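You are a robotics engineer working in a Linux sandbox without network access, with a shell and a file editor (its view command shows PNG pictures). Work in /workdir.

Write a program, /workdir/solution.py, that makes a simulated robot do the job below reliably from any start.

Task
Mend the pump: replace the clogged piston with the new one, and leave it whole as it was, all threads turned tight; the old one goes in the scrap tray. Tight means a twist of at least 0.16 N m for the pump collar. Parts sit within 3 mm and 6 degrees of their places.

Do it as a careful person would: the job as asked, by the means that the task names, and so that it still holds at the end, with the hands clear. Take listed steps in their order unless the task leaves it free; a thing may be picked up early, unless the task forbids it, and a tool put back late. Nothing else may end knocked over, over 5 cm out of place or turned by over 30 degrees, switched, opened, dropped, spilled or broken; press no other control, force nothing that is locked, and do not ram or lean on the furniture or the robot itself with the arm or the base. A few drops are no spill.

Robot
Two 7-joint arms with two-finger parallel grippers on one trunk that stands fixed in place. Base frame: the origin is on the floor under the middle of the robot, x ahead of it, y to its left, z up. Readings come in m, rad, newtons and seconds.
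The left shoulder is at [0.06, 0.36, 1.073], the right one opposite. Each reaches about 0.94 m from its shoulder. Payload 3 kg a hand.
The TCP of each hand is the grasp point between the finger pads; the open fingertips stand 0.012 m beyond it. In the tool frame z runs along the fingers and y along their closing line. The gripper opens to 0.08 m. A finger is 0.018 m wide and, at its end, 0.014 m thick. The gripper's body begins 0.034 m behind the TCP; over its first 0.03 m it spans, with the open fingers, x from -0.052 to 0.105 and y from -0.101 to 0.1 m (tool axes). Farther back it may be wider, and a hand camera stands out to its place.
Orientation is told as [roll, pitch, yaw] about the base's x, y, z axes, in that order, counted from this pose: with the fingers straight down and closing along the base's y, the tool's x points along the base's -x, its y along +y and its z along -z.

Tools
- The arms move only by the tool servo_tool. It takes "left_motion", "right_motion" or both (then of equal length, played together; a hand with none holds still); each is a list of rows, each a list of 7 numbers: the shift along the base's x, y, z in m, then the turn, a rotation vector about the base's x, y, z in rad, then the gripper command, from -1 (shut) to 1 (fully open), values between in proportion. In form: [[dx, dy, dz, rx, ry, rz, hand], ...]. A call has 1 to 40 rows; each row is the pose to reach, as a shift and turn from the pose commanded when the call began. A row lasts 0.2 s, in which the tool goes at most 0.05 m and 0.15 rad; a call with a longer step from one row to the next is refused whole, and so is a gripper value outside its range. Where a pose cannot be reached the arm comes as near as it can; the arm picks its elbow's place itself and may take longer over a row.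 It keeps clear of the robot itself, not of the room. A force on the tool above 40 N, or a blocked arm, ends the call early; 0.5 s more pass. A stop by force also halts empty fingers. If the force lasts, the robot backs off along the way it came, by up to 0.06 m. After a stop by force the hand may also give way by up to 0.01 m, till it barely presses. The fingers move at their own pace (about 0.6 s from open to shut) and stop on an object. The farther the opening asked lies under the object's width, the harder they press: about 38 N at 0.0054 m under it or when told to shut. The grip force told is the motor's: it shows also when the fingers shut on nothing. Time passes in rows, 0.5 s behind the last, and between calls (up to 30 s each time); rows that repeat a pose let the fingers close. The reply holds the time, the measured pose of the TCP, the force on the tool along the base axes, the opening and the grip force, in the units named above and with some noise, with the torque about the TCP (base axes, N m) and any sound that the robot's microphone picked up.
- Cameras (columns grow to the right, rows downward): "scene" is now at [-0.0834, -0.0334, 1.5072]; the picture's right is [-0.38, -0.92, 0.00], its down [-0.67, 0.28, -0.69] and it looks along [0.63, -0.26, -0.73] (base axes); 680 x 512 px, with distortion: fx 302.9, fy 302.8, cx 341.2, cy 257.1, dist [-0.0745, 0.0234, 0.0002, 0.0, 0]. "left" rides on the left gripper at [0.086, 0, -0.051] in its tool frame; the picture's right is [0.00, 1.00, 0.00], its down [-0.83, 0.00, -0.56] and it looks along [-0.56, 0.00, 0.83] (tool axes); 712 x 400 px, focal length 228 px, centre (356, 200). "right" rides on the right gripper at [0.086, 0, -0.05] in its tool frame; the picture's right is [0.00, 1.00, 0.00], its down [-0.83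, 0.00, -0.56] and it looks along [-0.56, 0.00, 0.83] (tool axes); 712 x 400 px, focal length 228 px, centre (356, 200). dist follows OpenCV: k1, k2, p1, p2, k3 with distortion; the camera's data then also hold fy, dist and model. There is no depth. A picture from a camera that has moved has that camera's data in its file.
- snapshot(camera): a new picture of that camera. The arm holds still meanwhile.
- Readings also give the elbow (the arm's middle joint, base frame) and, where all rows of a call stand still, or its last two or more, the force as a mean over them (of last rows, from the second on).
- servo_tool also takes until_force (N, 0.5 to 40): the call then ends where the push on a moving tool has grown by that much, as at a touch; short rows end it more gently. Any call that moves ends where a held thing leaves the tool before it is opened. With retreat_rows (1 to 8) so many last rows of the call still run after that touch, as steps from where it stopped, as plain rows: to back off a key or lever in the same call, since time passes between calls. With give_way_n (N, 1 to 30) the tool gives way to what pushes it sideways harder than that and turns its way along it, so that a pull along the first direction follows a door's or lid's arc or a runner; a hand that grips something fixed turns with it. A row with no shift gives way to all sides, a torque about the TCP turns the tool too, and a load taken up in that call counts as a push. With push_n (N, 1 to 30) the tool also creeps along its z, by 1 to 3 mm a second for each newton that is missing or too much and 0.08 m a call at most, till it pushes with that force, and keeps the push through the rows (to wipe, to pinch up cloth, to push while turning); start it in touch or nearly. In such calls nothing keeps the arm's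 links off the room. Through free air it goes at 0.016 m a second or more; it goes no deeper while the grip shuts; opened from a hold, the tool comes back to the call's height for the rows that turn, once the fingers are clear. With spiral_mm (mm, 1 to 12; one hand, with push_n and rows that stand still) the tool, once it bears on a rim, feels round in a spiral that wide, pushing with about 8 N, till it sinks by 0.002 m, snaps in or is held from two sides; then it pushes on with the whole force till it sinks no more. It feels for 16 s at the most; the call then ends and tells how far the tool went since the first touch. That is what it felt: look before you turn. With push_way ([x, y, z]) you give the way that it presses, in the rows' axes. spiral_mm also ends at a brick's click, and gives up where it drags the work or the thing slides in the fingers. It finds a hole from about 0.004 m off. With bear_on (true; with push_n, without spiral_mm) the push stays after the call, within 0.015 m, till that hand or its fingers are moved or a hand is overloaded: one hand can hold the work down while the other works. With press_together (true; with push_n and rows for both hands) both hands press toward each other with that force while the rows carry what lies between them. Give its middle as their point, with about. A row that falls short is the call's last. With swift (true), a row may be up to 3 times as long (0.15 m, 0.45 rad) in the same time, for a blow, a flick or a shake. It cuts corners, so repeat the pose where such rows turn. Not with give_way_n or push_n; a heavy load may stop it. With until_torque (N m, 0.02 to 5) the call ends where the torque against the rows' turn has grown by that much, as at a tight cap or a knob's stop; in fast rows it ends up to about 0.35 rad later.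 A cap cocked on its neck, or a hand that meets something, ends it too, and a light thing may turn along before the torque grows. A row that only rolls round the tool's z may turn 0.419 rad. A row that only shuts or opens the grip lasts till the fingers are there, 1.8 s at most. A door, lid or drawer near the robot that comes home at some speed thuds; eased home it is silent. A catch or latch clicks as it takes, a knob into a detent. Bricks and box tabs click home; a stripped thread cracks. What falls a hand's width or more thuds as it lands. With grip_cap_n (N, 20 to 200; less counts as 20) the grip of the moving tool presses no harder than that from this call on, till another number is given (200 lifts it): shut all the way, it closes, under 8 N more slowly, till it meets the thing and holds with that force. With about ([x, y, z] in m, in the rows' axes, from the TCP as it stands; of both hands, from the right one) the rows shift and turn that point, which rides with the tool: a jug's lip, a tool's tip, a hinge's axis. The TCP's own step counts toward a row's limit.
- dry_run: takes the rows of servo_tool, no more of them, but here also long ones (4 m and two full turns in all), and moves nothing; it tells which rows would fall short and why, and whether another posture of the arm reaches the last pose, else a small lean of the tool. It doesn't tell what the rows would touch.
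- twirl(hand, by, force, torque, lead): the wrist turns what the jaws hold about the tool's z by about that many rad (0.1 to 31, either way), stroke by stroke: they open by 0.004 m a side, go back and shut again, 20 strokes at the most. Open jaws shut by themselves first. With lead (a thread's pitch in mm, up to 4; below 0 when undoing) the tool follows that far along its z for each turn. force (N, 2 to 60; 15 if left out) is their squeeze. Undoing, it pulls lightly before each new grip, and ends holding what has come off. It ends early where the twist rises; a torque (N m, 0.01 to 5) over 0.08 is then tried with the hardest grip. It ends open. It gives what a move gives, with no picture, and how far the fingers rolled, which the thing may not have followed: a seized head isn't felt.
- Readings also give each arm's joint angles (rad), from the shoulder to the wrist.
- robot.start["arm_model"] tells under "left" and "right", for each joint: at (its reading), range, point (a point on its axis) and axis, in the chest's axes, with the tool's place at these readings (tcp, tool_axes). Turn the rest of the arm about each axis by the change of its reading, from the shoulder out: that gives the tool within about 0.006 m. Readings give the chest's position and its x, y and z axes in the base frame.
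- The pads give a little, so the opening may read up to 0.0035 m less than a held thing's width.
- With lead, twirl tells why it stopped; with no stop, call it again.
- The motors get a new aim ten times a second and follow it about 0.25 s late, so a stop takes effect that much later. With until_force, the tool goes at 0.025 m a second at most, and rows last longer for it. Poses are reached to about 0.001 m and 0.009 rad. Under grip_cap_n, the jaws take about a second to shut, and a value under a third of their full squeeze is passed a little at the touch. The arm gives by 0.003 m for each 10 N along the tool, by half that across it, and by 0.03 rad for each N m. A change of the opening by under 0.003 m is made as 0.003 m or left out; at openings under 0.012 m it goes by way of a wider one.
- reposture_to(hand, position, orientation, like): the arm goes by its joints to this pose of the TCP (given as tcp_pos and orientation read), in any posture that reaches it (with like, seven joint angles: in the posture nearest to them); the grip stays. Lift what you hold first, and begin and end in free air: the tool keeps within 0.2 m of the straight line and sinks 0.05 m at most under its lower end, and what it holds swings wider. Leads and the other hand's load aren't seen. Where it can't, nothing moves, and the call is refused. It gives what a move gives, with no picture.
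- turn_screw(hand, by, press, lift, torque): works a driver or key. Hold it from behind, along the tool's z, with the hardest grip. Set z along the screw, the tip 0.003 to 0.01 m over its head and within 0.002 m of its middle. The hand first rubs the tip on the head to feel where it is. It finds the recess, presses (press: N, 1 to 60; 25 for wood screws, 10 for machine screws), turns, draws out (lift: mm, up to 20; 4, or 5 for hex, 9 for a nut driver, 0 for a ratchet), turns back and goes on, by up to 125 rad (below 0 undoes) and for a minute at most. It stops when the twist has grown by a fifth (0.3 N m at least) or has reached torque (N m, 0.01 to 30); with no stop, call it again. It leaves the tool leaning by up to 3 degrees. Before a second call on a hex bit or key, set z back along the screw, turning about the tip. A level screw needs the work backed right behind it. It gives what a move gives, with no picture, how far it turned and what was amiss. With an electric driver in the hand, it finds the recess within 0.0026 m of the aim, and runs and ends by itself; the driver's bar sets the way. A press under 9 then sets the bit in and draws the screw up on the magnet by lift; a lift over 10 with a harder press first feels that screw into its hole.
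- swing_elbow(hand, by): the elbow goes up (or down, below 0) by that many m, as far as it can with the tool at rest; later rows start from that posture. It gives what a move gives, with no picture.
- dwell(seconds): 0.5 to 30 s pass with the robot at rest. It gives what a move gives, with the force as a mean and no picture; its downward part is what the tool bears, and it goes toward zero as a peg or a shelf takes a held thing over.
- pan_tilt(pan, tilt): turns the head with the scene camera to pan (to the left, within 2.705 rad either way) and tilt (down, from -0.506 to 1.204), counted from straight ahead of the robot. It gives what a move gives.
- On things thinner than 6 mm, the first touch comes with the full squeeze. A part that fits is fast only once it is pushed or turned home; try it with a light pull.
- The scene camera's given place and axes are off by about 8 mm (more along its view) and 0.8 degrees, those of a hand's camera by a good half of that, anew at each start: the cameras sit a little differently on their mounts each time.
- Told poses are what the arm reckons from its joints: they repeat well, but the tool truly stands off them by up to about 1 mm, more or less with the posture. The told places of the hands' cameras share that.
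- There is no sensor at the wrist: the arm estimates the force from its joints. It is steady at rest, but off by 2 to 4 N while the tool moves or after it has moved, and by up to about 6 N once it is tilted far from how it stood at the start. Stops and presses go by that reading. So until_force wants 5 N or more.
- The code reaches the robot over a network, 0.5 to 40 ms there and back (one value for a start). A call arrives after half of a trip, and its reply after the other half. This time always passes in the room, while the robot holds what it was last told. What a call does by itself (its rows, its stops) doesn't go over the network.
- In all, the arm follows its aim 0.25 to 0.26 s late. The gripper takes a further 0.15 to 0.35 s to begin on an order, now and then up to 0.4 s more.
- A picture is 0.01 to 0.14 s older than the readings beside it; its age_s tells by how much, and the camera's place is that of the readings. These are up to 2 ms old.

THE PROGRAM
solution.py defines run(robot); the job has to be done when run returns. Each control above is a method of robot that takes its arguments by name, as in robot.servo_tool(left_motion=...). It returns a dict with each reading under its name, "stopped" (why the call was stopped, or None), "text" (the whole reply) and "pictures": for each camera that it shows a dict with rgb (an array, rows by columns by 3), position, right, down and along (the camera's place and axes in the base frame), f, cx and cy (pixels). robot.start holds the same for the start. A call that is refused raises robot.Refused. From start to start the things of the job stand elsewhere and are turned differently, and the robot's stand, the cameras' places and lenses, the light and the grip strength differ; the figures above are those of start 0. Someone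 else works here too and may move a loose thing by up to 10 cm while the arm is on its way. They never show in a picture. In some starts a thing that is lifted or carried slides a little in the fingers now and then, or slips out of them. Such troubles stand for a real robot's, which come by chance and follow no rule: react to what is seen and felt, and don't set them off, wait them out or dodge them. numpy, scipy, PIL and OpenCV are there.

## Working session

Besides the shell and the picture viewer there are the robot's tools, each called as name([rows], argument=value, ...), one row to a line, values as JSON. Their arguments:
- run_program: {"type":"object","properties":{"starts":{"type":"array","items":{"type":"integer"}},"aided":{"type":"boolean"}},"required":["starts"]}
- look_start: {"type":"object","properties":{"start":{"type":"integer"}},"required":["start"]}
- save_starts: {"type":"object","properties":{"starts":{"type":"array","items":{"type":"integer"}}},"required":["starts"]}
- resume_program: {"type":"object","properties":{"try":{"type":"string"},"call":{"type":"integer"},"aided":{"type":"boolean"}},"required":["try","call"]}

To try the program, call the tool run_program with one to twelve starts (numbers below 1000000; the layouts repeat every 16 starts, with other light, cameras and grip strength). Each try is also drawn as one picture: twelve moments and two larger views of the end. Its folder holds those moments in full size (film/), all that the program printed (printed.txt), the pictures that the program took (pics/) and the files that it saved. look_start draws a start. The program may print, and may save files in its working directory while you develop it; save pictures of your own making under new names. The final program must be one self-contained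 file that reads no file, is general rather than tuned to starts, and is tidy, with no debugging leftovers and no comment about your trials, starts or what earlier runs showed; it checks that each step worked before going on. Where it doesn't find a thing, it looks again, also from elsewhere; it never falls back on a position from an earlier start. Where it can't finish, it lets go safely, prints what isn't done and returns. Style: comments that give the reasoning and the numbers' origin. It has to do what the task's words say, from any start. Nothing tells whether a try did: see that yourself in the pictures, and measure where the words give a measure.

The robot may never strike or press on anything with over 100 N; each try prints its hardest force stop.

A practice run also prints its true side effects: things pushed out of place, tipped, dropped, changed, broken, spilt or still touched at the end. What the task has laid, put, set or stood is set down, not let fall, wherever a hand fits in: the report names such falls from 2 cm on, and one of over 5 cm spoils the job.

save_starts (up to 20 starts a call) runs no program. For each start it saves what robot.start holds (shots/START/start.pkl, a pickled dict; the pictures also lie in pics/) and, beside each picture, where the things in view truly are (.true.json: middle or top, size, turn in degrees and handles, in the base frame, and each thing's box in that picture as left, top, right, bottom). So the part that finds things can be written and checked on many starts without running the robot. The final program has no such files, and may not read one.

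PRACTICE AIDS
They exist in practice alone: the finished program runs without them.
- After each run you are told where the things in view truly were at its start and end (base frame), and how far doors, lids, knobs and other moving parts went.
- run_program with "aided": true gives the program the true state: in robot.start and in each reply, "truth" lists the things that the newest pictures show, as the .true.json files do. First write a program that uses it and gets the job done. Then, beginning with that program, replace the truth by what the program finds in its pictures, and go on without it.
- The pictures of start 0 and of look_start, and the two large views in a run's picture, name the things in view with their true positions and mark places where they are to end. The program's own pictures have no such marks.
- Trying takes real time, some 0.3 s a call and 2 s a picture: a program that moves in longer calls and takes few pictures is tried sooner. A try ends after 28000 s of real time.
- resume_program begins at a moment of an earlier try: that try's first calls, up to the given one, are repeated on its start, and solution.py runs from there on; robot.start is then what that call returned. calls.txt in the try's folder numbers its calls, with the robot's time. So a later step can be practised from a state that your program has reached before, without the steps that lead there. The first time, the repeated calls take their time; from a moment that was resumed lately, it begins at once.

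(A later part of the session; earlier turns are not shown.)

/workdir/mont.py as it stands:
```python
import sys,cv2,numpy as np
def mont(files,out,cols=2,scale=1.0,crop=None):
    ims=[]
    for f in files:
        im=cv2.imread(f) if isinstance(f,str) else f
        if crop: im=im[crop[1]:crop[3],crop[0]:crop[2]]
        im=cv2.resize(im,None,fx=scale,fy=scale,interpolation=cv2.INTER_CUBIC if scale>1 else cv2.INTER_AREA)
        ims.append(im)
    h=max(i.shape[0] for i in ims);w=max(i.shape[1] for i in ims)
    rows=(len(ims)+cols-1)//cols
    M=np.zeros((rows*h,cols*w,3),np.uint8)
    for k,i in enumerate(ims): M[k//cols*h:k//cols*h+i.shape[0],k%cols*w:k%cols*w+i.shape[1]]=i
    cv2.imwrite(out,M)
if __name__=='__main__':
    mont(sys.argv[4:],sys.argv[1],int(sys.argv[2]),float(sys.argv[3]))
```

```bash
cd /workdir; cat src/d_scene.py
```

```text
# ----------------------------------------------------------------------------
# What is known of the table, and the looking that keeps it up to date. All is
# seen with the right hand's camera, whose place is known best to the hand.
# ----------------------------------------------------------------------------
class Scene:
    # Views from all round a place, as (yaw, lean) of the tool.
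    ROUND = (-0.8, 0), (0.4, 0.35), (1.57, 0), (3.0, 0.25)
    # Least likeness: of a thing where it was expected, and of one found by searching.
    THERE, FOUND = 0.45, 0.67

    def __init__(self, robot, arm):
        self.robot, self.arm = robot, arm
        self.holder, self.tray, self.cup = Thing("holder", HOLDER), Thing("scrap tray", TRAY), Thing("cup", CUP)
        self.head, self.collar = head(), collar()
        self.old, self.new = piston("clogged piston", "pink", "maroon"), piston("new piston", "blue", "white")
        self.loose = [self.tray, self.collar, self.head, self.old, self.new]  # each may hide the later ones
        self.leaflet, self.grey = [], None
        self.mount, self.skew = np.eye(4), np.zeros(3)  # what the camera's told place is off: on the hand, in the room
        self.held = self.grip = None  # the part in the fingers, and the tool's pose in its frame
        self.spout = None  # the head's pose in the whole pump
        self.places = self.room = None  # see map_table

    @property
    def foot(self):
        """The point of the table under the barrel."""
        return self.holder.T[:3, 3]

    def seat(self, part):
        return self.spout if part is self.head else raised(self.holder.T, part.seat)

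    def on_pump(self, part):
        if part.T is None:
            return False
        off = part.T[:3, 3] - self.foot
        return norm(off[:2]) < 0.015 and off[2] > 0.04 and part.T[2, 2] > 0.9

    def on_thread(self):
        """The collar is down on the barrel, not caught on the piston's shoulder 23 mm higher."""
        return self.on_pump(self.collar) and self.collar.T[2, 3] < self.seat(self.collar)[2, 3] + 3 * PITCH + 0.01

    def shut_in(self, thing):
        """A piston under the collar hardly shows, and cannot get out either."""
        return thing in (self.old, self.new) and self.on_pump(thing) and self.on_pump(self.collar)

    def in_tray(self, part):
        return (np.abs(apply(inverse(self.tray.T), part.middle())) < (0.079, 0.054, 0.05)).all()

    def known(self):
        return [t for t in [self.holder, self.cup] + self.loose if t.T is not None]

    def solids(self, *but):
        return self.leaflet + [s for t in self.known() if t is not self.held and t not in but for s in t.placed()]

    def lacks(self, poses):
        """How much higher the tool must be at each pose to clear everything by 12 mm, and its load by SLIDE."""
        relief, opening = Relief(self.foot, self.solids(), 0.012), round(float(self.arm.read("opening")), 2)
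        clear = [relief.clearance(self.arm.body(T, opening)) - 0.012 for T in poses]
        if self.held:
            load = apply(inverse(self.grip), self.held.skin)
            clear = np.minimum(clear, [relief.clearance(apply(T, load)) - SLIDE for T in poses])
        return -np.array(clear)

    def travel(self, goal):
        """Go to goal, over whatever is in the way.

        A load may slip, and from the pump's height it bounces 0.15 m or more. So it goes slowly, rises as late
        and sinks as early as it can, and comes to and leaves the pump along the table, not across it.
        """
        arm, start = self.arm, self.arm.tool
        path = arm.path(start, goal, 0.015)
        near, far = sorted((apply(inverse(self.holder.T), T[:3, 3]) for T in (start, goal)), key=lambda p: norm(p[:2]))
        if self.held and norm(near[:2]) < 0.04 < abs(far[1]):
            via = path[len(path) // 2].copy()
            via[:2, 3] = apply(self.holder.T, np.copysign(0.12, far[0]) * X)[:2]
            if arm.strain(via) < np.inf:
                path = arm.path(start, via, 0.015) + arm.path(via, goal, 0.015)[1:]
        own = np.array([T[2, 3] for T in path])
        need = own + np.maximum(self.lacks(path), -np.inf if self.held else 0)
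        need[[0, -1]] = np.maximum(need, own)[[0, -1]]
        # No dips on the way, and no corners cut.
        need = ndimage.maximum_filter1d(need, 3)
        level = np.minimum(np.maximum.accumulate(need), np.maximum.accumulate(need[::-1])[::-1])
        across = [raised(T, by) for T, by in zip(path, level - own)]
        for leg in across[:1], across, [goal]:
            arm.move(*leg, step=0.016 if self.held else 0.03)

    def look(self):
        blinds = [s.placed(self.arm.tool) for s in hand_solids(float(self.arm.read("opening")))[:5]]
        return View(self.robot.snapshot(camera="right")["pictures"]["right"], self.grey, self.mount, self.skew, blinds)

    def look_at(self, place, distance, yaw, lean=0.0):
        """A view with the fingers pointing at place, leant as reach demands and raised over what is in the way."""
        for lean in sorted(np.arange(-0.5, 0.9, 0.05), key=lambda other: abs(other - lean)):
            T = self.arm.facing(place, yaw, lean) @ pose(-distance * Z)
            T = raised(T, max(0, *self.lacks([T])))
            if self.arm.strain(T, 0.70) < np.inf and self.arm.reaches(T):
                self.travel(T)
                break
        return self.look()

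    def survey(self, place):
        """Views from all round, from 0.32 m up: that is over the leaflet."""
        if not self.held:
            self.arm.fingers(FULLY_OPEN)
        return [self.look_at(place, 0.32 / np.cos(lean), yaw, lean) for yaw, lean in self.ROUND]

    def balance(self, views):
        self.grey = np.median([view.own_grey() for view in views], 0)
        for view in views:
            view.grey, view.shades = self.grey, {}

    def find_pump(self):
        """Find the pump from high up, then measure it and the camera's mounting together."""
        arm, views = self.arm, []
        arm.shift(max(0, 1.2 - arm.tool[2, 3]) * Z)
        for stands in ((0.5, -0.45), (0.55, -0.2), (0.48, 0.02)), ((0.55, -0.65), (0.35, -0.3), (0.62, -0.3)):
            for x, y in stands:
                arm.move(arm.facing(np.array([x, y, 1.2]), 0))
                views.append(self.look())
            self.balance(views)
            # Anywhere in the right arm's reach, on a top of a table's usual height.
            places = grid(np.arange(0.35, 0.95, 0.008), np.arange(-0.75, 0.35, 0.008), np.arange(0.70, 0.79, 0.02))
            self.holder.T, score = search_pump(views, places)
            note("overview", score, self.holder.T)
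            if score > 0.3 and self.measure_pump():
                return
        raise Stuck("the pump is not to be seen")

    def measure_pump(self):
        views = self.survey(self.foot)
        self.balance(views)
        near = np.arange(-0.032, 0.033, 0.004)
        rough, _ = search_pump(views, self.foot + grid(near, near, near[::2]))
        stack = [s.placed(pose(part.seat * Z)) for part in (self.old, self.collar, self.head) for s in part.core]
        pump = Thing("pump", HOLDER + stack, T=rough)

        def settle(height):
            for view in views:
                view.T = view.told
            leeway = freedom((0.01, 0.01, height), (0, 0, 0.1))
            fit({pump: leeway}, views, (), (16, 12, 8, 5, 3, 2, 2), freedom(0.006, 0.008))
            self.holder.T, self.mount = pump.T, inverse(views[0].told) @ views[0].T
            for part in self.old, self.collar:
                part.T = self.seat(part)

        settle(0.01)
        note("pump", likeness(pump, views, []), pump.T)
        if likeness(pump, views, []) < self.THERE:
            return False
        self.leaflet = search_leaflet(views, pump.T)
        views += [self.look_at(self.foot + 0.1 * Z, 0.1, yaw, lean) for yaw, lean in ((3.0, 0.25), (1.57, 0), (0, 0.25))]
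        settle(0.01)

        def spout_match(T):
            self.head.T = T
            fit({self.head: freedom(0.0005, (0, 0, 0.15))}, views[4:], self.solids(self.head), (8, 4, 2))
            return likeness(self.head, views, self.solids(self.head)), self.head.T

        tries = [spout_match(pump.T @ pose(self.head.seat * Z, a * Z)) for a in np.arange(0, 2 * np.pi, 0.3)]
        _, self.head.T = max(tries, key=lambda t: t[0])
        # Pictures from above can hardly tell a higher table from a camera that sits lower on the hand.
        pump.T = raised(pump.T, self.feel_head())
        settle(0)
        score, self.spout = spout_match(pose(self.foot + self.head.seat * Z, self.head.T[:3, :3]))
        note("pump", likeness(pump, views, []), pump.T, "head", score, self.spout, "mount", self.mount)
        self.leaflet = search_leaflet(views[:4], pump.T)
        self.places, self.room = map_table(views[:4], pump.T, self.solids())
        if search(self.cup, views[:4], self.free_places(), self.solids()) < self.THERE:
            self.cup.T = None
        self.find_things(views[:4])
        return True

    def feel_head(self):
        """Lay the palm on the head, with the fingers beside the spout. Returns how much higher it is than thought."""
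        arm = self.arm
        tool = min((self.head.T @ pose((HEAD_HEIGHT - PALM) * Z, a * Z) @ DOWN for a in (0, np.pi)), key=arm.strain)
        self.travel(raised(tool, 0.05))
        arm.move(raised(tool, 0.012), step=0.01)
        touched = arm.move(raised(tool, -0.012), step=0.002, until_force=5)
        off = arm.tool[2, 3] - tool[2, 3]
        note("palm", 1000 * off)
        arm.shift(0.05 * Z)
        if not touched or abs(off) > 0.008:
            raise Mishap("the pump's head is not felt where it was seen")
        return off

    def correct(self, skew):
        """Shift all that has been seen, and will be, to where the fingers find it."""
        self.skew, self.spout = skew, nudged(self.spout, skew)
        for thing in self.known():
            thing.T = nudged(thing.T, skew)

    def free_places(self):
        """Where a thing may lie in reach: on the table up to its taped edge, in the tray or on the holder's plate."""
        places = self.places[(self.room > -0.045) & (norm((self.places - self.arm.shoulder)[:, :2]) < 0.95)]
        heights = Relief(self.foot, self.solids(), 0.006).under(places)
        return np.column_stack([places[:, :2], heights])[heights < self.foot[2] + 0.008]

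    def check(self, thing, views):
        """Measure a thing anew near where it should be. If it is not there, its place is forgotten."""
        others, leeway = self.solids(thing), thing.leeway(0.006, 0.2)
        if self.on_pump(thing):  # an upright piston stands flat in the barrel; all else may sit high and aslant
            flat = thing in (self.old, self.new) and upright(thing.T)
            leeway = freedom(0.0005, 0) if flat else freedom((0.001, 0.001, 0.004), (0.06, 0.06, 0.15))
        before = thing.T
        fit({thing: leeway}, views, others, (12, 8, 5, 3, 2))
        note("check", thing.name, likeness(thing, views, others), thing.T, "moved", 1000 * (thing.T - before)[:3, 3])
        if likeness(thing, views, others) < self.THERE:
            thing.T = None
        return thing.T is not None

    def perches(self, thing):
        """Poses in which a thing may be on the pump, the proper one first.

        A collar that falls on can stay on the piston's shoulder; a piston that falls in can wedge at 11 degrees.
        """
        if thing is self.tray or (thing in (self.old, self.new) and self.on_pump(self.collar)):
            return []
        seat = self.seat(thing)
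        if thing in (self.head, self.collar):
            return [raised(seat, high) for high in ((0.005, 0.03) if thing is self.collar else (0,))]
        return [seat] + [seat @ pose(high * Z, turn) for high in (0.005, 0.022) for turn in ring(0.19)]

    def find(self, thing, views):
        """Search views for a thing. Anything but a clear upright find on the table is looked at closely."""
        places, others, found = self.free_places(), self.solids(thing), []
        for k, thing.T in enumerate(self.perches(thing)):
            if self.check(thing, views):
                found.append((likeness(thing, views, others) - 0.05 * (k > 0), thing.T))
        for _ in range(3):
            score, thing.T = max(found + [(search(thing, views, places, others), thing.T)], key=lambda f: f[0])
            note("find", thing.name, score, thing.T)
            if score < 0.3:
                break
            rough, place, on_pump = thing.T, thing.middle(), self.on_pump(thing)
            if score > (0.6 if thing is self.tray else 0.75) and upright(rough) and not on_pump:
                return
            close = [self.look_at(place, 0.1, yaw, 0.2) for yaw in (3.0, 1.4, -0.2)]
            if self.check(thing, close) and (likeness if on_pump else which_way_round)(thing, close, others) > self.FOUND:
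                return
            thing.T = rough
            if score > 0.55 and thing is not self.tray and tumbled(thing, close, others) > self.FOUND + 0.08:
                return
            places, found = places[norm(places[:, :2] - place[:2]) > 0.03], [] if on_pump else found
        thing.T = None

    def find_things(self, views=None):
        """Bring all loose things up to date; for a lost one, look from further along the table too."""
        for along in 0, -0.2, 0.15, 0:
            views = views or self.survey(apply(self.holder.T, along * X))
            for thing in self.loose:
                if along == 0 and thing.T is not None and thing is not self.held and not self.shut_in(thing):
                    self.check(thing, views)
                if thing.T is None:
                    self.find(thing, views)
            lost, views = [thing.name for thing in self.loose if thing.T is None], None
            if not lost:
                return
        raise Stuck(f"the {lost[0]} is not to be found")

    def check_held(self):
        """Measure how the held part sits in the fingers. Returns how far it has slid."""
        part, tool, view, others = self.held, self.arm.tool, self.look(), self.solids()
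        load = Thing(part.name, part.placed(inverse(self.grip)))

        def guess(slide, pivot, leeway):
            load.T = nudged(tool, -slide * Z, pivot * tool[:3, 1])
            fit({load: leeway}, [view], others, (20, 12, 8, 6, 4, 3, 2))
            return likeness(load, [view], others), load.T

        # One picture judges distance less well than the part's place was known when it was taken. So
        # it counts as having slid straight down, unless a pivot between the pads fits clearly better.
        slides = np.linspace(0, SLIDE, 4)
        sunk = [guess(slide, 0, freedom((0.0003, 0.0003, 0.004), 0.003)) for slide in slides]
        score, T = max(sunk, key=lambda t: t[0])
        T = raised(tool, min(T[2, 3] - tool[2, 3], 0))
        leeway = freedom((0.004, 0.001, 0.004), (0.02, 0.15, 0.02), tool)
        free = [guess(slide, pivot, leeway) for slide in slides[:3] for pivot in (0, -0.25, 0.25, -0.55, 0.55)]
        best, off = max(free, key=lambda t: t[0])
        note("held", part.name, score, 1000 * (T - tool)[2, 3], "free", best, 1000 * (inverse(tool) @ off)[:3, 3], np.degrees(rotvec(inverse(tool) @ off)))
        if best > score + 0.15:
            off = inverse(tool) @ off
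            score, T = best, tool @ pose(off[:3, 3] * (1, 0, 1), rotvec(off) * Y)
        if score < 0.3:
            raise Mishap(f"the {part.name} does not show in the fingers")
        before, part.T = tool @ inverse(self.grip), T @ inverse(self.grip)
        self.grip = inverse(part.T) @ tool
        return norm(apply(part.T, part.skin) - apply(before, part.skin)).max()
```

```bash
cd /workdir; cat src/e_hand.py
```

```text
# ----------------------------------------------------------------------------
# Handling. A grip is the tool's pose in a part's frame. It is chosen so that the
# hand fits both where the part lies and where it is to go.
# ----------------------------------------------------------------------------
Grip = namedtuple("Grip", "cost T width")


def grips(part):
    """All grips that fit a part, cheapest first; those of no cost come straight down its axis."""
    found, axis = [], np.outer(np.arange(0.0005, PISTON_LENGTH, 0.001), Z)
    widths = np.max([2 * s.half[0] * (s.distance(axis) < 0) for s in part.core], 0)

    def fits(T, width):
        return min(s.distance(apply(inverse(T), part.skin)).min() for s in hand_solids(width + 0.004)) > 0.0015

    # The fingers close level, so a part with a spout needs a turn for each way it can rest.
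    turns = {a - roll for _, roll in part.rests for a in (0, np.pi)[:2 - part.round]}
    for hold, turn, lean, back in product(part.holds, turns, np.arange(-36, 37) * 0.075, (0, 0.004, 0.008, 0.0115)):
        T = pose(hold * Z, turn * Z) @ spin(lean * Y) @ DOWN @ pose(-back * Z)
        # What lies between the pads, 2.5 mm or more from their edges, and for what length.
        x, _, z = apply(inverse(T), axis).T
        between = widths[(np.abs(x) < 0.0065) & (np.abs(z - 0.002) < 0.0075)]
        width = between.max(initial=0)
        if width and (between > width - 0.001).sum() > 2 and (back == 0 or abs(np.sin(lean)) > 0.5):
            if fits(T, width):
                cost = 0.2 * abs(lean) + 0.05 * part.holds.index(hold) + 20 * back + 0.3 * (turn % np.pi > 0)
                found.append(Grip(cost, T, round(width, 3)))
    # By its faces, for where a finger has no room beside it.
    thickness, out = part.faces
    for turn, side in product(np.arange(-21, 21) * 0.15, (-1, 1)):
        T = pose(thickness / 2 * Z, turn * Z) @ pose(out * X, -np.pi / 2 * Y) @ spin(side * np.pi / 2 * Z)
        if abs(turn) < (1.3 if part.round else 4) and fits(T, thickness):
            found.append(Grip(1, T, thickness))
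    return sorted(found, key=lambda grip: grip.cost)


class Hand:
    HOVER = 0.05  # over a grip: the part is in full view, and the fingertips are above it
    GAP = 0.02  # how much wider than a part the fingers stand to take it or let it go
    # Aims to try in turn. The tightest fit, the collar's hole over the piston's shoulder, leaves 0.9 mm all round.
    AIMS = np.vstack([ring(0, 1), ring(0.001, 6)[[0, 3, 1, 4, 2, 5]], ring(0.002, 10)])

    def __init__(self, scene):
        self.scene, self.arm = scene, scene.arm
        self.grips = {part: grips(part) for part in scene.loose[1:]}

    def costs(self, part, poses, grips):
        """What it costs to hold part by each grip (rows) at each pose; infinite where the hand does not fit."""
        scene, arm = self.scene, self.arm
        tight, wide = (Relief(scene.foot, scene.solids(part), margin) for margin in (0.004, 0.018))
        table = np.full((len(grips), len(poses)), np.inf)
        tools = np.reshape(poses, (1, -1, 4, 4)) @ np.array([grip.T for grip in grips])[:, None]
        # Most are ruled out at a glance: the fingers would point up, or the hand's body be in the table.
        lowest = (tools[..., 2, :3] @ hand_skin()[::7].T).min(-1) + tools[..., 2, 3]
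        for i, j in np.argwhere((tools[..., 2, 2] < -0.1) & (lowest > scene.foot[2])):
            grip, tool = grips[i], tools[i, j]
            if grip.cost < np.inf and tight.clearance(apply(tool, hand_skin(grip.width))) > 0.001:
                if (strain := arm.strain(tool)) < np.inf:
                    body = arm.body(tool, grip.width, round(grip.width + self.GAP, 3))
                    if tight.clearance(body) > 0.001:
                        # The camera looks 0.6 rad off the fingers; the flatter its view, the worse it judges distance.
                        flat = max(0, angle(tool[:3, :3] @ (-0.56, 0, 0.83), -Z) - 0.6)
                        table[i, j] = grip.cost + strain + flat + 0.3 * (wide.clearance(body) < 0)
        return table

    def cheapest(self, tables, poses, grips):
        """The cheapest grip, with its pose in each table, that the robot confirms it reaches; or None."""
        for _ in range(20):
            total = sum(table.min(1, initial=np.inf) for table in tables)
            i = total.argmin()
            if total[i] == np.inf:
                break
            columns = [table[i].argmin() for table in tables]
            for table, these, j in zip(tables, poses, columns):
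                if not self.arm.reaches(these[j] @ grips[i].T):
                    note("dry run fails", self.arm.split(these[j] @ grips[i].T))
                    table[i, j] = np.inf
                    break
            else:
                note("plan cost", total[i], grips[i].width, [self.arm.split(these[j] @ grips[i].T) for these, j in zip(poses, columns)])
                return grips[i], [these[j] for these, j in zip(poses, columns)]
        return None

    def spots(self, part, count):
        """Free places to put a part by: near the pump, well inside the table's edge and apart from other things."""
        scene, others = self.scene, self.scene.solids(part)
        places, room = scene.places[scene.room > 0.02], scene.room[scene.room > 0.02]
        # Down at the table the fingers need 0.07 m. Higher up the hand's body needs 0.12 m
        # from what is tall, and from the piston that stands or will stand in the tray.
        gap = np.min([s.distance(places + 0.01 * Z) for s in others], 0)
        tall = [s for s in others if s.T[2, 3] > scene.foot[2] + 0.025]
        tall += [] if scene.tray.T is None else [rod(0, 90, 7).placed(scene.tray.T)]
        air = np.min([s.distance(places + 0.06 * Z) for s in tall], 0)
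        score = 1 + 1.5 * np.minimum(room, 0.05) + np.minimum(gap, 0.07) + 0.5 * np.minimum(air, 0.12)
        score -= 0.12 * norm(places - scene.foot) + 0.5 * np.maximum(0, norm((places - self.arm.shoulder)[:, :2]) - 0.7)
        for leaflet in scene.leaflet:  # what stands behind it has not been seen
            score *= apply(inverse(leaflet.T), places)[:, 2] > leaflet.half[2] + 0.02
        return places[peaks(places, score * (gap > 0.03), 0.05, count)]

    def resting(self, part, places, rests, ways):
        """Poses in which part can rest at places without touching anything else."""
        relief = Relief(self.scene.foot, self.scene.solids(part), 0.006)
        poses = [part.resting(place, way, rest) for place in places for rest in rests
                 for way in (ways[:1] if part.round and rest[0] in (0, np.pi) else ways)]
        return [T for T in poses if relief.clearance(apply(T, part.skin)) > -0.002]

    def plan(self, part, goals, straight):
        """A grip and the part's pose to go with it, and None or else a stop where it is to be put down and taken anew.

        A stop is two poses: as the part is let go, and as it then rests.
        """
        grips, here = self.grips[part], part.spins(part.T)
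        for most in (0,) if straight else (0, np.inf):
            good = [grip if grip.cost <= most else grip._replace(cost=np.inf) for grip in grips]
            last = self.costs(part, goals, good)
            if choice := self.cheapest([self.costs(part, here, good), last], [here, goals], grips):
                return choice[0], choice[1][0], None

        # No one grip serves: go by way of up to three stops on free spots. The table hardly lets the
        # hand turn a part by a right angle, so it may also be set on its edge, to tip the last 0.35 rad by itself.
        rests = {(lean, roll) for lean, _ in part.rests for side, roll in part.rests if 0 < side < 3}
        ways = self.arm.bearing(self.scene.foot) + np.arange(16) * np.pi / 8
        stops, takes, puts = [], [], []
        for place, (lean, roll), way in product(self.spots(part, 3), rests, ways):
            if self.resting(part, [place], [(lean, roll)], [way]):
                rolls = (roll, roll + np.pi)[:1 + part.round]
                tips = [0] + [tip for tip in (-0.35, 0.35) if part.tips_back((lean, roll), tip)]
                stops.append([part.resting(place, way, (lean + tip, r)) for tip in tips for r in rolls])
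                table = self.costs(part, stops[-1], grips)
                takes.append(table[:, :len(rolls)])
                puts.append(np.hstack([takes[-1], 1.5 + table[:, len(rolls):]]))
        first = self.costs(part, here, grips)
        take, put = (np.reshape([table.min(1) for table in tables], (-1, len(grips))) for tables in (takes, puts))
        to_go = last.min(1, initial=np.inf)  # for each grip; onward is the same for each stop
        for _ in range(3):
            onward = 1 + (take + to_go).min(1)
            to_go = np.minimum(to_go, (put + onward[:, None]).min(0, initial=np.inf))
        totals = (first.min(1) + put).min(1) + onward
        note("stops", np.sort(totals)[:6])
        for k in np.argsort(totals):
            if totals[k] < np.inf and (choice := self.cheapest([first, puts[k]], [here, stops[k]], grips)):
                return choice[0], choice[1][0], (choice[1][1], stops[k][0])
        raise Stuck(f"the hand finds no way to take the {part.name} as it lies")

    def close_on(self, part, width):
        """Shut the fingers on part. The pads give up to 3.5 mm; any other width is not the part."""
        if not -0.0045 < self.arm.fingers(0) - width < 0.002:
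            raise Mishap(f"the fingers did not get hold of the {part.name}")

    def pick_up(self, part, grip):
        """Take part by grip, after a last look. False, with nothing done, if it has been moved."""
        scene, arm, before = self.scene, self.arm, part.T
        arm.fingers(grip.width + self.GAP)
        scene.travel(raised(part.T @ grip.T, self.HOVER))
        if not scene.check(part, [scene.look()]):
            raise Mishap(f"the {part.name} is no longer where it was")
        if norm(apply(part.T, part.skin) - apply(before, part.skin)).max() > 0.008:
            return False
        arm.move(raised(part.T @ grip.T, 0.025))
        if arm.move(part.T @ grip.T, step=0.005, until_force=8):
            raise Mishap(f"the hand met something on its way to the {part.name}")
        self.close_on(part, grip.width)
        scene.held, scene.grip = part, grip.T
        # A seated head lets go at about 10 N; anything else comes freely.
        if arm.shift(0.02 * Z, step=0.003, until_force=30):
            raise Mishap(f"the {part.name} does not come away")
        return True

    def fetch(self, part, goals, straight=False):
        """End up holding part by a grip that can bring it to one of goals."""
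        for _ in range(6):
            grip, part.T, stop = self.plan(part, goals, straight)
            if self.pick_up(part, grip):
                if stop is None:
                    return
                self.place(part.spins(stop[0]))
                self.let_go(stop[1])
        raise Mishap(f"the {part.name} could not be brought into a good grip")

    def present_grip(self):
        return [Grip(0, self.scene.grip, round(float(self.arm.read("opening")) + 0.002, 3))]

    def carry(self, goals, over=0.0):
        """Bring the held part above the best of goals, as it really sits in the fingers. Returns that goal."""
        scene = self.scene
        for _ in range(3):
            grips = self.present_grip()
            choice = self.cheapest([self.costs(scene.held, goals, grips)], [goals], grips)
            if choice is None:
                break
            goal = choice[1][0]
            scene.travel(raised(goal @ scene.grip, over + SLIDE))
            if scene.check_held() < 0.004:
                return goal
        raise Mishap(f"the {scene.held.name} sits badly in the fingers")

    def feel_down(self, tool, aims):
        """Lower the tool by touch, trying aims wherever its load catches on a rim. True if it got down to tool."""
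        arm, aim = self.arm, np.zeros(3)
        arm.move(raised(tool, arm.tool[2, 3] - tool[2, 3]))
        for _ in range(4):
            if not arm.move(nudged(tool, aim - SLIDE * Z), step=0.002, until_force=5):
                raise Mishap(f"the {self.scene.held.name} finds nothing to rest on")
            caught = arm.tool[2, 3]
            note("lowered", self.scene.held.name, 1000 * (arm.tool - tool)[:3, 3], 1000 * aim[:2])
            if caught - tool[2, 3] < 0.004:  # on a rim it stops 7 mm high or more
                return True
            arm.move(raised(nudged(tool, aim), caught - tool[2, 3] + 0.002))
            for other in aims:
                arm.shift(other - aim)
                aim = other
                arm.shift(-0.004 * Z)  # 2 mm past the rim, which is 7 N if it still bears
                note("  probe", 1000 * aim[:2], 1000 * (arm.tool[2, 3] - caught), arm.read("contact_force")[2])
                if arm.tool[2, 3] < caught - 0.0012:
                    break
                arm.shift(0.004 * Z)
            else:
                break
        return False

    def place(self, goals, over=0.0):
        """Set the held part on one of goals and return that; from over above it, it goes into or on to something."""
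        for _ in range(3):
            goal = self.carry(goals, over)
            if self.feel_down(goal @ self.scene.grip, self.AIMS if over else ()):
                return goal
        raise Mishap(f"the {self.scene.held.name} does not go down into its place")

    def let_go(self, goal):
        """Open, rise, and see that the part has stayed at goal."""
        scene, arm, part = self.scene, self.arm, self.scene.held
        part.T, scene.held = goal, None
        arm.fingers(float(arm.read("opening")) + self.GAP)
        arm.shift(self.HOVER * Z, step=0.01)
        if not scene.check(part, [scene.look()]):
            raise Mishap(f"the {part.name} has not stayed where it was put")

    def put_by(self, by_feel=False):
        """Set the held part down on a free spot: upright if the grip allows it, else as it can rest.

        by_feel is for a part that may sit anyhow in the fingers: it is let go wherever it touches.
        """
        scene, part, grips = self.scene, self.scene.held, self.present_grip()
        for rest, place in product(part.rests, self.spots(part, 12)):
            goals = [T for R in self.resting(part, [place], [rest], np.arange(12) * np.pi / 6) for T in part.spins(R)]
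            if choice := self.cheapest([self.costs(part, goals, grips)], [goals], grips):
                if not by_feel:
                    return self.let_go(self.place(goals))
                goal = choice[1][0]
                scene.travel(raised(goal @ scene.grip, 2 * SLIDE))
                self.arm.move(raised(goal @ scene.grip, -SLIDE), step=0.003, until_force=5)
                return self.let_go(goal)
        raise Stuck(f"there is no room to put the {part.name} by")
```

```bash
cd /workdir; cat src/f_job.py; cat harness.py x_drop.py
```

```text
# ----------------------------------------------------------------------------
# The job. The next step follows from where the parts were last seen, so after
# a slip or a miss the work goes on from whatever state things are in.
# ----------------------------------------------------------------------------
class Job:
    STROKE = 4.8  # rad: one turn of the wrist, with 0.3 rad to spare at either end of its range
    TWIST = 0.5  # N m: the 0.16 asked for, and more than twice the reading's noise of 0.12 on top

    def __init__(self, robot):
        self.robot, self.arm = robot, Arm(robot, "right")
        self.scene = Scene(robot, self.arm)
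        self.hand = Hand(self.scene)
        self.tight = self.snapped = self.inspected = False

    def clear_left_arm(self):
        """The right arm does all the work; the left one waits high up on its own side."""
        left = Arm(self.robot, "left")
        left.shift(max(0, 1.2 - left.tool[2, 3]) * Z)
        left.shift((0.4, 0.5, 1.2) - left.tool[:3, 3])

    def next_step(self):
        """What is to be done now, in words, and the method that does it."""
        scene = self.scene
        if scene.holder.T is None or scene.places is None:
            return "find the pump", scene.find_pump
        if scene.held:
            return f"put the {scene.held.name} by", self.hand.put_by
        if any(thing.T is None for thing in scene.loose):
            return "find the parts", scene.find_things
        new_is_in = scene.on_pump(scene.new) and upright(scene.new.T)
        if scene.on_pump(scene.head) and not (new_is_in and self.tight):
            return "take the head off", lambda: self.lift_off(scene.head)
        if scene.on_thread() and not new_is_in:
            return "unscrew the collar", self.unscrew_collar
        if scene.on_pump(scene.collar) and not new_is_in:
            return "lift the collar off", lambda: self.lift_off(scene.collar)
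        if not scene.in_tray(scene.old):
            return "put the clogged piston in the tray", self.scrap_old_piston
        if not new_is_in:
            return "put the new piston in", self.insert_new_piston
        if not scene.on_thread():
            return "put the collar on", self.put_on_collar
        if not self.tight:
            return "tighten the collar", self.tighten_collar
        if not (self.snapped and self.is_home(scene.head)):
            return "press the head on", self.press_on_head
        if not self.inspected:
            return "look the work over", self.inspect
        return None

    def is_home(self, part):
        """Within the 3 mm and 6 degrees asked for, less what the pictures may be off."""
        off = inverse(self.scene.seat(part)) @ part.T
        turned = angle(off[:3, 2], Z) if part.round else norm(rotvec(off))
        note("home", part.name, 1000 * off[:3, 3], np.degrees(turned))
        return norm(off[:3, 3]) < 0.0025 and turned < np.radians(5)

    def lift_off(self, part):
        self.snapped = False
        self.hand.fetch(part, [part.T], straight=True)

    def reach_round_collar(self):
        """Bring the open hand down over the pump. Returns the TCP's height at which the palm would touch the piston."""
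        scene, arm = self.scene, self.arm
        lowest = arm.facing(scene.foot + (TIP - PALM) * Z, np.mean(arm.YAWS))
        arm.fingers(FULLY_OPEN)
        scene.travel(raised(lowest, self.hand.HOVER))
        if not scene.check(scene.collar, [scene.look()]):
            raise Mishap("the collar is not on the barrel")
        if arm.move(raised(lowest, 0.002), step=0.005, until_force=8):
            raise Mishap("the hand does not get down to the collar")
        return lowest[2, 3]

    def take_collar(self, height, yaw):
        """Grip the collar on the barrel afresh, with the wrist at yaw."""
        arm, place = self.arm, np.r_[self.scene.foot[:2], height]
        arm.fingers(COLLAR_WIDTH + 0.015)
        arm.shift(roll=yaw + arm.bearing(place) - arm.split(arm.tool)[6])
        arm.move(arm.facing(place, yaw))
        self.hand.close_on(self.scene.collar, COLLAR_WIDTH)

    def feel_axis(self, height):
        """Grip the tight collar from four sides; each grip draws the hand on to its true axis.

        Pictures and readings disagree by up to 2 mm, which is more than the fits leave.
        """
        pulls = []
        for yaw in np.mean(self.arm.YAWS) + np.array([3, 1, -1, -3]) * np.pi / 4:
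            self.take_collar(height, yaw)
            closing_line = self.arm.tool[:3, 1] * (1, 1, 0)
            pulls.append(closing_line * (closing_line @ (self.arm.tool[:3, 3] - self.scene.foot)))
        note("felt axis", 1000 * np.array(pulls)[:, :2].ravel(), 1000 * np.sum(pulls, 0) / 2)
        self.scene.correct(np.sum(pulls, 0) / 2)  # each direction is felt twice

    def unscrew_collar(self):
        scene, arm, collar = self.scene, self.arm, self.scene.collar
        self.tight = False
        height = self.reach_round_collar() + 0.0015
        if not scene.skew.any():
            self.feel_axis(height)
        for _ in range(7):  # four strokes are enough if the jaws do not slip
            self.take_collar(height, np.mean(arm.YAWS) - self.STROKE / 2)
            arm.shift(PITCH * self.STROKE / (2 * np.pi) * Z, self.STROKE)
            # A pull of 4 mm, which is 13 N if the thread still holds: a free collar follows it.
            before = arm.tool[2, 3]
            arm.shift(0.004 * Z, step=0.002)
            note("pull", 1000 * (arm.tool[2, 3] - before))
            if arm.tool[2, 3] - before > 0.0025:
                scene.held, scene.grip = collar, raised(DOWN, COLLAR_HEIGHT)
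                if not arm.shift(0.01 * Z, step=0.003, until_force=12):
                    arm.shift(0.045 * Z, step=0.006)
                    return
                scene.held = None
            arm.shift((before - arm.tool[2, 3] - 0.002) * Z)
        raise Mishap("the collar does not come off")

    def scrap_old_piston(self):
        scene, hand, old = self.scene, self.hand, self.scene.old

        def goals():
            floor = apply(scene.tray.T, TRAY_FLOOR * Z)
            ways = heading(scene.tray.T[:, 0]) + np.arange(8) * np.pi / 4
            return [T for R in hand.resting(old, [floor], old.rests, ways) for T in old.spins(R)]

        hand.fetch(old, goals())
        # It waits over the rim while the tray is checked, which someone may have moved.
        hand.carry(goals(), 0.024)
        if not scene.check(scene.tray, [scene.look()]):
            scene.find_things()
        hand.let_go(hand.place(goals()))

    def insert_new_piston(self):
        scene, hand, new = self.scene, self.hand, self.scene.new
        goals = new.spins(scene.seat(new))
        hand.fetch(new, goals)
        hand.let_go(hand.place(goals, RIM - new.seat))

    def put_on_collar(self):
        scene, hand, collar = self.scene, self.hand, self.scene.collar
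        self.tight = False
        goals = collar.spins(raised(scene.seat(collar), 3 * PITCH))
        hand.fetch(collar, goals, straight=True)
        hand.let_go(hand.place(goals, TIP - collar.seat - 3 * PITCH))

    def tighten_collar(self):
        scene, arm, collar = self.scene, self.arm, self.scene.collar
        palm, lead = self.reach_round_collar(), PITCH * self.STROKE / (2 * np.pi)
        first = np.mean(arm.YAWS) + self.STROKE / 2
        # Quick strokes till 2 mm short of the seat, as they cannot stop at once; the rest gently.
        to_go = min(collar.T[2, 3] - scene.seat(collar)[2, 3], 3 * PITCH)
        for _ in range(int((to_go - 0.002) / lead)):
            self.take_collar(palm + lead + 0.0015, first)
            if arm.shift(-(lead + 0.0007) * Z, -self.STROKE, until_torque=0.4):
                break
        for _ in range(5):
            self.take_collar(palm + PITCH + 0.001, first)
            stopped = arm.heed(self.robot.twirl(hand="right", by=6, force=30, lead=1000 * PITCH, torque=self.TWIST))
            arm.gap = FULLY_OPEN
            # The proof: with the deepest, hardest grip a further turn is stopped by the twist.
            if stopped:
                self.take_collar(palm + 0.001, np.mean(arm.YAWS))
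                self.tight = arm.shift(roll=-0.3, pace=0.02, until_torque=self.TWIST)
                note("proof", self.tight, arm.read("wrist_torque"))
                if self.tight:
                    break
        collar.T = scene.seat(collar)
        arm.fingers(FULLY_OPEN)
        arm.shift(self.hand.HOVER * Z, step=0.01)
        if not (scene.check(collar, [scene.look()]) and self.is_home(collar) and self.tight):
            collar.T = scene.seat(collar)
            self.unscrew_collar()  # it has gone on crooked: off with it, and on again

    def press_on_head(self):
        scene, hand, arm, head = self.scene, self.hand, self.arm, self.scene.head
        self.snapped = self.inspected = False
        hand.fetch(head, [scene.spout], straight=True)
        # With the tip in its socket it stops 2 mm short of home, and snaps in from about 15 N on.
        hand.place([raised(scene.spout, 0.002)], TIP - head.seat)
        for force in 22, 30:
            arm.shift(-0.014 * Z, step=0.002, until_force=force)
            self.snapped = "snap" in arm.reading["text"]
            note("pressed", self.snapped, 1000 * (arm.tool - scene.spout @ scene.grip)[:3, 3], arm.read("contact_force"))
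            if self.snapped:
                break
            arm.shift(0.008 * Z)
        hand.let_go(scene.spout)

    def inspect(self):
        self.scene.find_things()
        self.inspected = True

    def recover(self):
        """After a mishap: rise clear, put down what is still held, and look where everything is."""
        scene, arm = self.scene, self.arm
        if arm.fell_short():
            arm.regain_posture()
        if not scene.held:
            arm.fingers(max(arm.gap, float(arm.read("opening")) + self.hand.GAP))
        arm.shift(np.clip(CLEAR - arm.tool[2, 3], 0, self.hand.HOVER) * Z, step=0.01)
        if scene.held and arm.read("opening") < 0.004:  # the fingers have shut on nothing
            scene.held.T = scene.held = None
        if scene.held:
            self.hand.put_by(by_feel=True)
        if scene.places is not None:
            scene.find_things()

    def work(self):
        self.clear_left_arm()
        troubled = False
        for _ in range(45):  # 12 steps if nothing goes wrong
            step = ("get clear", self.recover) if troubled else self.next_step()
            if step is None:
                return
            try:
                print(step[0])
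                step[1]()
                troubled = False
            except Mishap as what:
                print("  but:", what)
                troubled = True
        raise Stuck("too many goes have failed")

    def withdraw(self):
        """Set down what is still held, if need be right where the hand is, and take the hand well clear."""
        scene, arm = self.scene, self.arm
        with suppress(Mishap, Stuck):
            if scene.held:
                self.hand.put_by(by_feel=True)
        with suppress(Mishap):
            if scene.held:
                arm.shift(-0.25 * Z, step=0.01, until_force=5)
        with suppress(Mishap):
            arm.fingers(FULLY_OPEN)
            arm.shift(max(0, CLEAR - arm.tool[2, 3]) * Z)


def run(robot):
    job = Job(robot)
    try:
        job.work()
        print("The pump is mended and the clogged piston is in the scrap tray.")
    except (Stuck, robot.Refused) as why:
        print(f"Not finished, because {why}. Still to do: {job.next_step()[0]}, and all after it.")
    job.withdraw()


# ---- development harness (not part of the final program) ----
import json, time, pickle
np.set_printoptions(precision=2, suppress=True, linewidth=250)
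_LOG, _NOTES, _R = [], open("notes.txt", "w"), {}
def _fmt(a):
    if isinstance(a, np.ndarray) and a.shape == (4, 4):
        return f"<{a[0,3]*1000:.1f} {a[1,3]*1000:.1f} {a[2,3]*1000:.1f} lean {np.degrees(angle(a[:3,2],Z)):.1f} to {np.degrees(heading(a[:,2])):.0f} x {np.degrees(heading(a[:,0])):.1f}>"
    if isinstance(a, (float, np.floating)): return f"{a:.2f}"
    return str(a)
def note(*a):
    j = _R.get("job")
    _NOTES.write(f"{j.arm.reading['time_s'] if j else 0:6.1f} p{len(_LOG)-1:<3}" + " ".join(map(_fmt, a)) + "\n"); _NOTES.flush()
_print = print
def print(*a):
    note("##", *a)
    if str(a[0]).startswith(("  but", "Not", "The pump", "!!")): _print(*a)
_init = Job.__init__
def _i(self, robot): _init(self, robot); _R["job"] = self
Job.__init__ = _i
_look = Scene.look
def _l(self):
    class Spy:
        def snapshot(s, **k):
            s.rep = robot.snapshot(**k); return s.rep
    robot = self.robot; self.robot = spy = Spy()
    try: v = _look(self)
    finally: self.robot = robot
    rd = self.arm.reading
    _LOG.append(dict(tag=str(len(_LOG)), t=rd["time_s"], tcp=rd["right_tcp_pos"], ori=rd["right_orientation"], op=rd["right_opening"], q=rd["right_joint angles"], truth=spy.rep.get("truth"),
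        grey=None if self.grey is None else self.grey.tolist(), mount=self.mount.tolist(), skew=self.skew.tolist(), held=self.held and self.held.name, grip=None if self.grip is None else self.grip.tolist(),
        things={t.name: None if t.T is None else t.T.tolist() for t in [self.holder, self.cup] + self.loose}, leaflet=[(s.T.tolist(), s.half.tolist()) for s in self.leaflet]))
    json.dump(_LOG, open("log.json", "w"))
    if self.places is not None: np.savez("table.npz", places=self.places, room=self.room)
    return v
Scene.look = _l
_heed = Arm.heed
def _h(self, reply):
    for l in reply["text"].split("\n"):
        if any(k in l for k in ("heard", "out of reach", "passed its", "left the tool", "blocked", "rolled")): note(">", l[:150])
    return _heed(self, reply)
Arm.heed = _h

# ---- fault injection: the fingers open at random moments while a part is carried ----
_play = Arm.play
_F = dict(held=None, left=None, n=0, rng=None)
P_DROP, MOST = 0.4, 3
def _p(self, rows, **options):
    scene = _R["job"].scene
    if _F["rng"] is None: _F["rng"] = np.random.default_rng(int(np.asarray(self.robot.start["pictures"]["right"]["rgb"]).sum()))
    if scene.held is not _F["held"]:
        _F["held"] = scene.held
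        _F["left"] = _F["rng"].uniform(0.02, 0.33) if scene.held and _F["n"] < MOST and _F["rng"].random() < P_DROP else None
    if scene.held and _F["left"] is not None and not options:
        gone = np.cumsum(norm(np.diff(np.vstack([np.zeros(3), np.array(rows)[:, :3]]), axis=0)))
        if gone[-1] > _F["left"]:
            i = int(np.searchsorted(gone, _F["left"]))
            g = min(1, 2 * (float(self.read("opening")) + 0.008) / FULLY_OPEN - 1)
            rows = [r[:6] + [g if k >= i else r[6]] for k, r in enumerate((rows + rows[-1:] * 3)[:i + 4])]
            _play(self, rows)
            _F["left"] = None; _F["n"] += 1
            print("!! dropped", scene.held.name, np.round(1000 * apply(inverse(scene.holder.T), self.tool[:3, 3])))
            self.shift(); self.shift()
            raise Mishap("injected")
        _F["left"] -= gone[-1]
    return _play(self, rows, **options)
Arm.play = _p
```

```bash
cd /workdir; cat t29.py; cat t20.py; cat rp.py; cat notes.py
```

```text
exec(open('rp.py').read())
for p in (head(),collar(),piston('p','a','b')): print(p.name,[(r,[t for t in(-.35,.35) if p.tips_back(r,t)]) for r in {(l,ro) for l,_ in p.rests for s,ro in p.rests if 0<s<3}])
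for run,ks,name in (('025_start53',(11,12,13,14),'head'),('025_start53',(24,25,26,27),'head'),('025_start50',(49,50,51,52),'head'),('024_start50',(35,36,37,38),'head'),('025_start52',(37,38,39,40),'collar'),('023_start38',(56,57,58,59),'new'),('025_start56',(32,33,34,35),'old')):
    j=jobof(run,ks[-1]);s=j.scene;h=getattr(s,name);h.T=None;views=[viewof(run,k,ks[-1]) for k in ks];t=time.time();QUIET[0]=True
    sc=search(h,views,s.free_places(),s.solids(h));tr=[v.truth[n] for v in views for n in v.truth if h.name in n]
    print(run,name,round(sc,2),_fmt(h.T),h.T is not None and h.middle()*1000,tr and (tr[0]['centre'],tr[0]['tilt']),round(time.time()-t),'s')
exec(open('rp.py').read())
import sys
from multiprocessing import Pool
def one(a):
    run,name,ri,way=a;QUIET[0]=True
    N=open(f'runs/{run}/notes.txt').read();import re
    k=int(re.search(r'p(\d+) *## put the new piston in',N)[1])
    j=jobof(run,k);s=j.scene;h=j.hand;part=getattr(s,name);out=[]
    globals()['note']=lambda *a:out.append(a)
    part.T=part.resting(np.r_[part.T[:2,3],s.foot[2]],way,part.rests[ri]);t=time.time()
    goals=part.spins(raised(s.seat(part),.009*(name=='collar')))
    try: r=h.plan(part,goals,name!='new');res=[round(float(o[1][0]),1) for o in out if o[0]=='stops'] or 'direct'
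    except Stuck as e: res='NONE'
    return a,res,round(time.time()-t)
A=eval(sys.argv[1])
for a,res,t in Pool(2).imap(one,A,1): print(a,res,t,'s',flush=True)
# offline replay helpers
for _f in ('a_geom','a_things','b_vision','c_motion','d_scene','e_hand','f_job'): exec(open(f'/workdir/src/{_f}.py').read())
import json,glob,time
from vt import load
from mont import mont
np.set_printoptions(precision=2,suppress=True,linewidth=220)
def _fmt(a):
    if isinstance(a, np.ndarray) and a.shape == (4, 4):
        return f"<{a[0,3]*1000:.1f} {a[1,3]*1000:.1f} {a[2,3]*1000:.1f} lean {np.degrees(angle(a[:3,2],Z)):.1f} to {np.degrees(heading(a[:,2])):.0f} x {np.degrees(heading(a[:,0])):.1f}>"
    if isinstance(a, (float, np.floating)): return f"{a:.2f}"
    return str(a)
QUIET=[False]
def note(*a):
    if not QUIET[0]: print(*map(_fmt,a))
class Fake:
    def dry_run(s,**k): return {'text':'ok'}
def logof(run): return json.load(open(f'runs/{run}/log.json'))
def files(run): return sorted(f for f in glob.glob(f'runs/{run}/pics/*.png') if not f.split('/')[-1].startswith('000'))
def viewof(run,k,state=None):
    L=logof(run);l=L[k];s=L[k if state is None else state];c=load(sorted(files(run),key=lambda f:int(f.split('/')[-1].split('_')[0]))[k])
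    tool=pose(l['tcp'],Rotation.from_euler('xyz',l['ori']).as_matrix())@DOWN
    v=View(c,s['grey'],np.array(s['mount']),np.array(l.get('skew',[0,0,0.])),[x.placed(tool) for x in hand_solids(l['op'])[:5]]);v.rgb=c['rgb'];v.tool=tool;v.truth={t['name']:t for t in l.get('truth') or []}
    return v
def jobof(run,k):
    l=logof(run)[k];r=Fake();r.start={'right_tcp_pos':l['tcp'],'right_orientation':l['ori'],'right_opening':l['op']}
    j=Job(r);s=j.scene
    for t in [s.holder,s.cup]+s.loose:
        T=l['things'][t.name];t.T=None if T is None else np.array(T)
        if t.name==l['held']: s.held=t;s.grip=np.array(l['grip'])
    s.leaflet=[Solid(False,np.array(T),np.array(h),None) for T,h in l['leaflet']]
    s.skew=np.array(l.get('skew',[0,0,0.]));s.grey=l['grey'];s.mount=np.array(l['mount'])
    try: z=np.load(f'runs/{run}/table.npz');s.places,s.room=z['places'],z['room']
    except: pass
    s.spout=s.holder.T@pose(.132*Z,-np.pi/2*Z) if s.holder.T is not None else None
    s.look=lambda:viewof(run,k)
    return j
def draw(view,things=(),centre=(356,200),half=(356,200),s=1,others=(),extra=(),gamma=0.8):
    u,v=view.project(np.array(centre)) if len(centre)==3 else centre
    hx,hy=(half,half) if np.isscalar(half) else half
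    u0,v0=int(u-hx),int(v-hy)
    M=np.array([[s,0,-s*u0+(s-1)/2],[0,s,-s*v0+(s-1)/2]],float)
    im=cv2.warpAffine((255*(view.rgb[:,:,::-1]/255.)**gamma).astype(np.uint8),M,(int(2*hx*s),int(2*hy*s)),flags=cv2.INTER_CUBIC)
    def dots(uv,col):
        for p in uv@M[:,:2].T+M[:,2]:
            if np.abs(p).max()<1e4: cv2.circle(im,(int(p[0]*16),int(p[1]*16)),20 if s>1.5 else 12,col,-1,cv2.LINE_AA,4)
    things=[t for t in things if t.T is not None]
    for t in things:
        rest=[x for o in things if o is not t for x in o.placed()]+list(others)
        P,uv,n,pa=outline(view,t.placed(),rest)
        if not len(P): continue
        off,cl=find_edges(view,uv,n,pa,2);g=(cl>0.25)&(np.abs(off)<1.2)
        dots(uv[g],(0,255,0));dots(uv[~g],(0,0,255))
    for x in extra: dots(view.project(x.edges(view.eye,0.004)[0]),(0,255,255))
    return im
def topmap(scene,marks=(),s=1400):
    P=apply(scene.holder.T,grid(np.arange(-.45,.4,1/s*1.0),np.arange(-.25,.25,1/s),(0,)));nx=len(np.arange(-.45,.4,1/s))
    H=Relief(scene.foot,scene.solids(),0).under(P)-scene.foot[2]
    q=apply(inverse(scene.holder.T),P);room=scene.room.reshape(200,160)[np.clip(((q[:,0]+.5)/.005+.5).astype(int),0,199),np.clip(((q[:,1]+.4)/.005+.5).astype(int),0,159)]
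    im=np.where((room>0)[:,None],np.array([200,150,170]),np.array([60,60,60]));im=np.where((H>.001)[:,None],np.clip(np.c_[H*0+40,H*1500+60,255-H*600],0,255),im).astype(np.uint8).reshape(nx,-1,3).transpose(1,0,2)[::-1].copy()
    for k,m in enumerate(marks):
        q=apply(inverse(scene.holder.T),m);cv2.putText(im,str(k),(int((q[0]+.45)*s)-5,int((.25-q[1])*s)+5),0,.6,(255,255,255),2)
    return im
import sys,re,glob
# usage: nt.py run-prefix [regex]
for d in sorted(glob.glob(f'runs/{sys.argv[1]}*')):
    print('==',d)
    try: L=open(d+'/notes.txt').read().split('\n')
    except: continue
    for l in L:
        if len(sys.argv)<3 or re.search(sys.argv[2],l): print(l[:int(sys.argv[3]) if len(sys.argv)>3 else 190])
```

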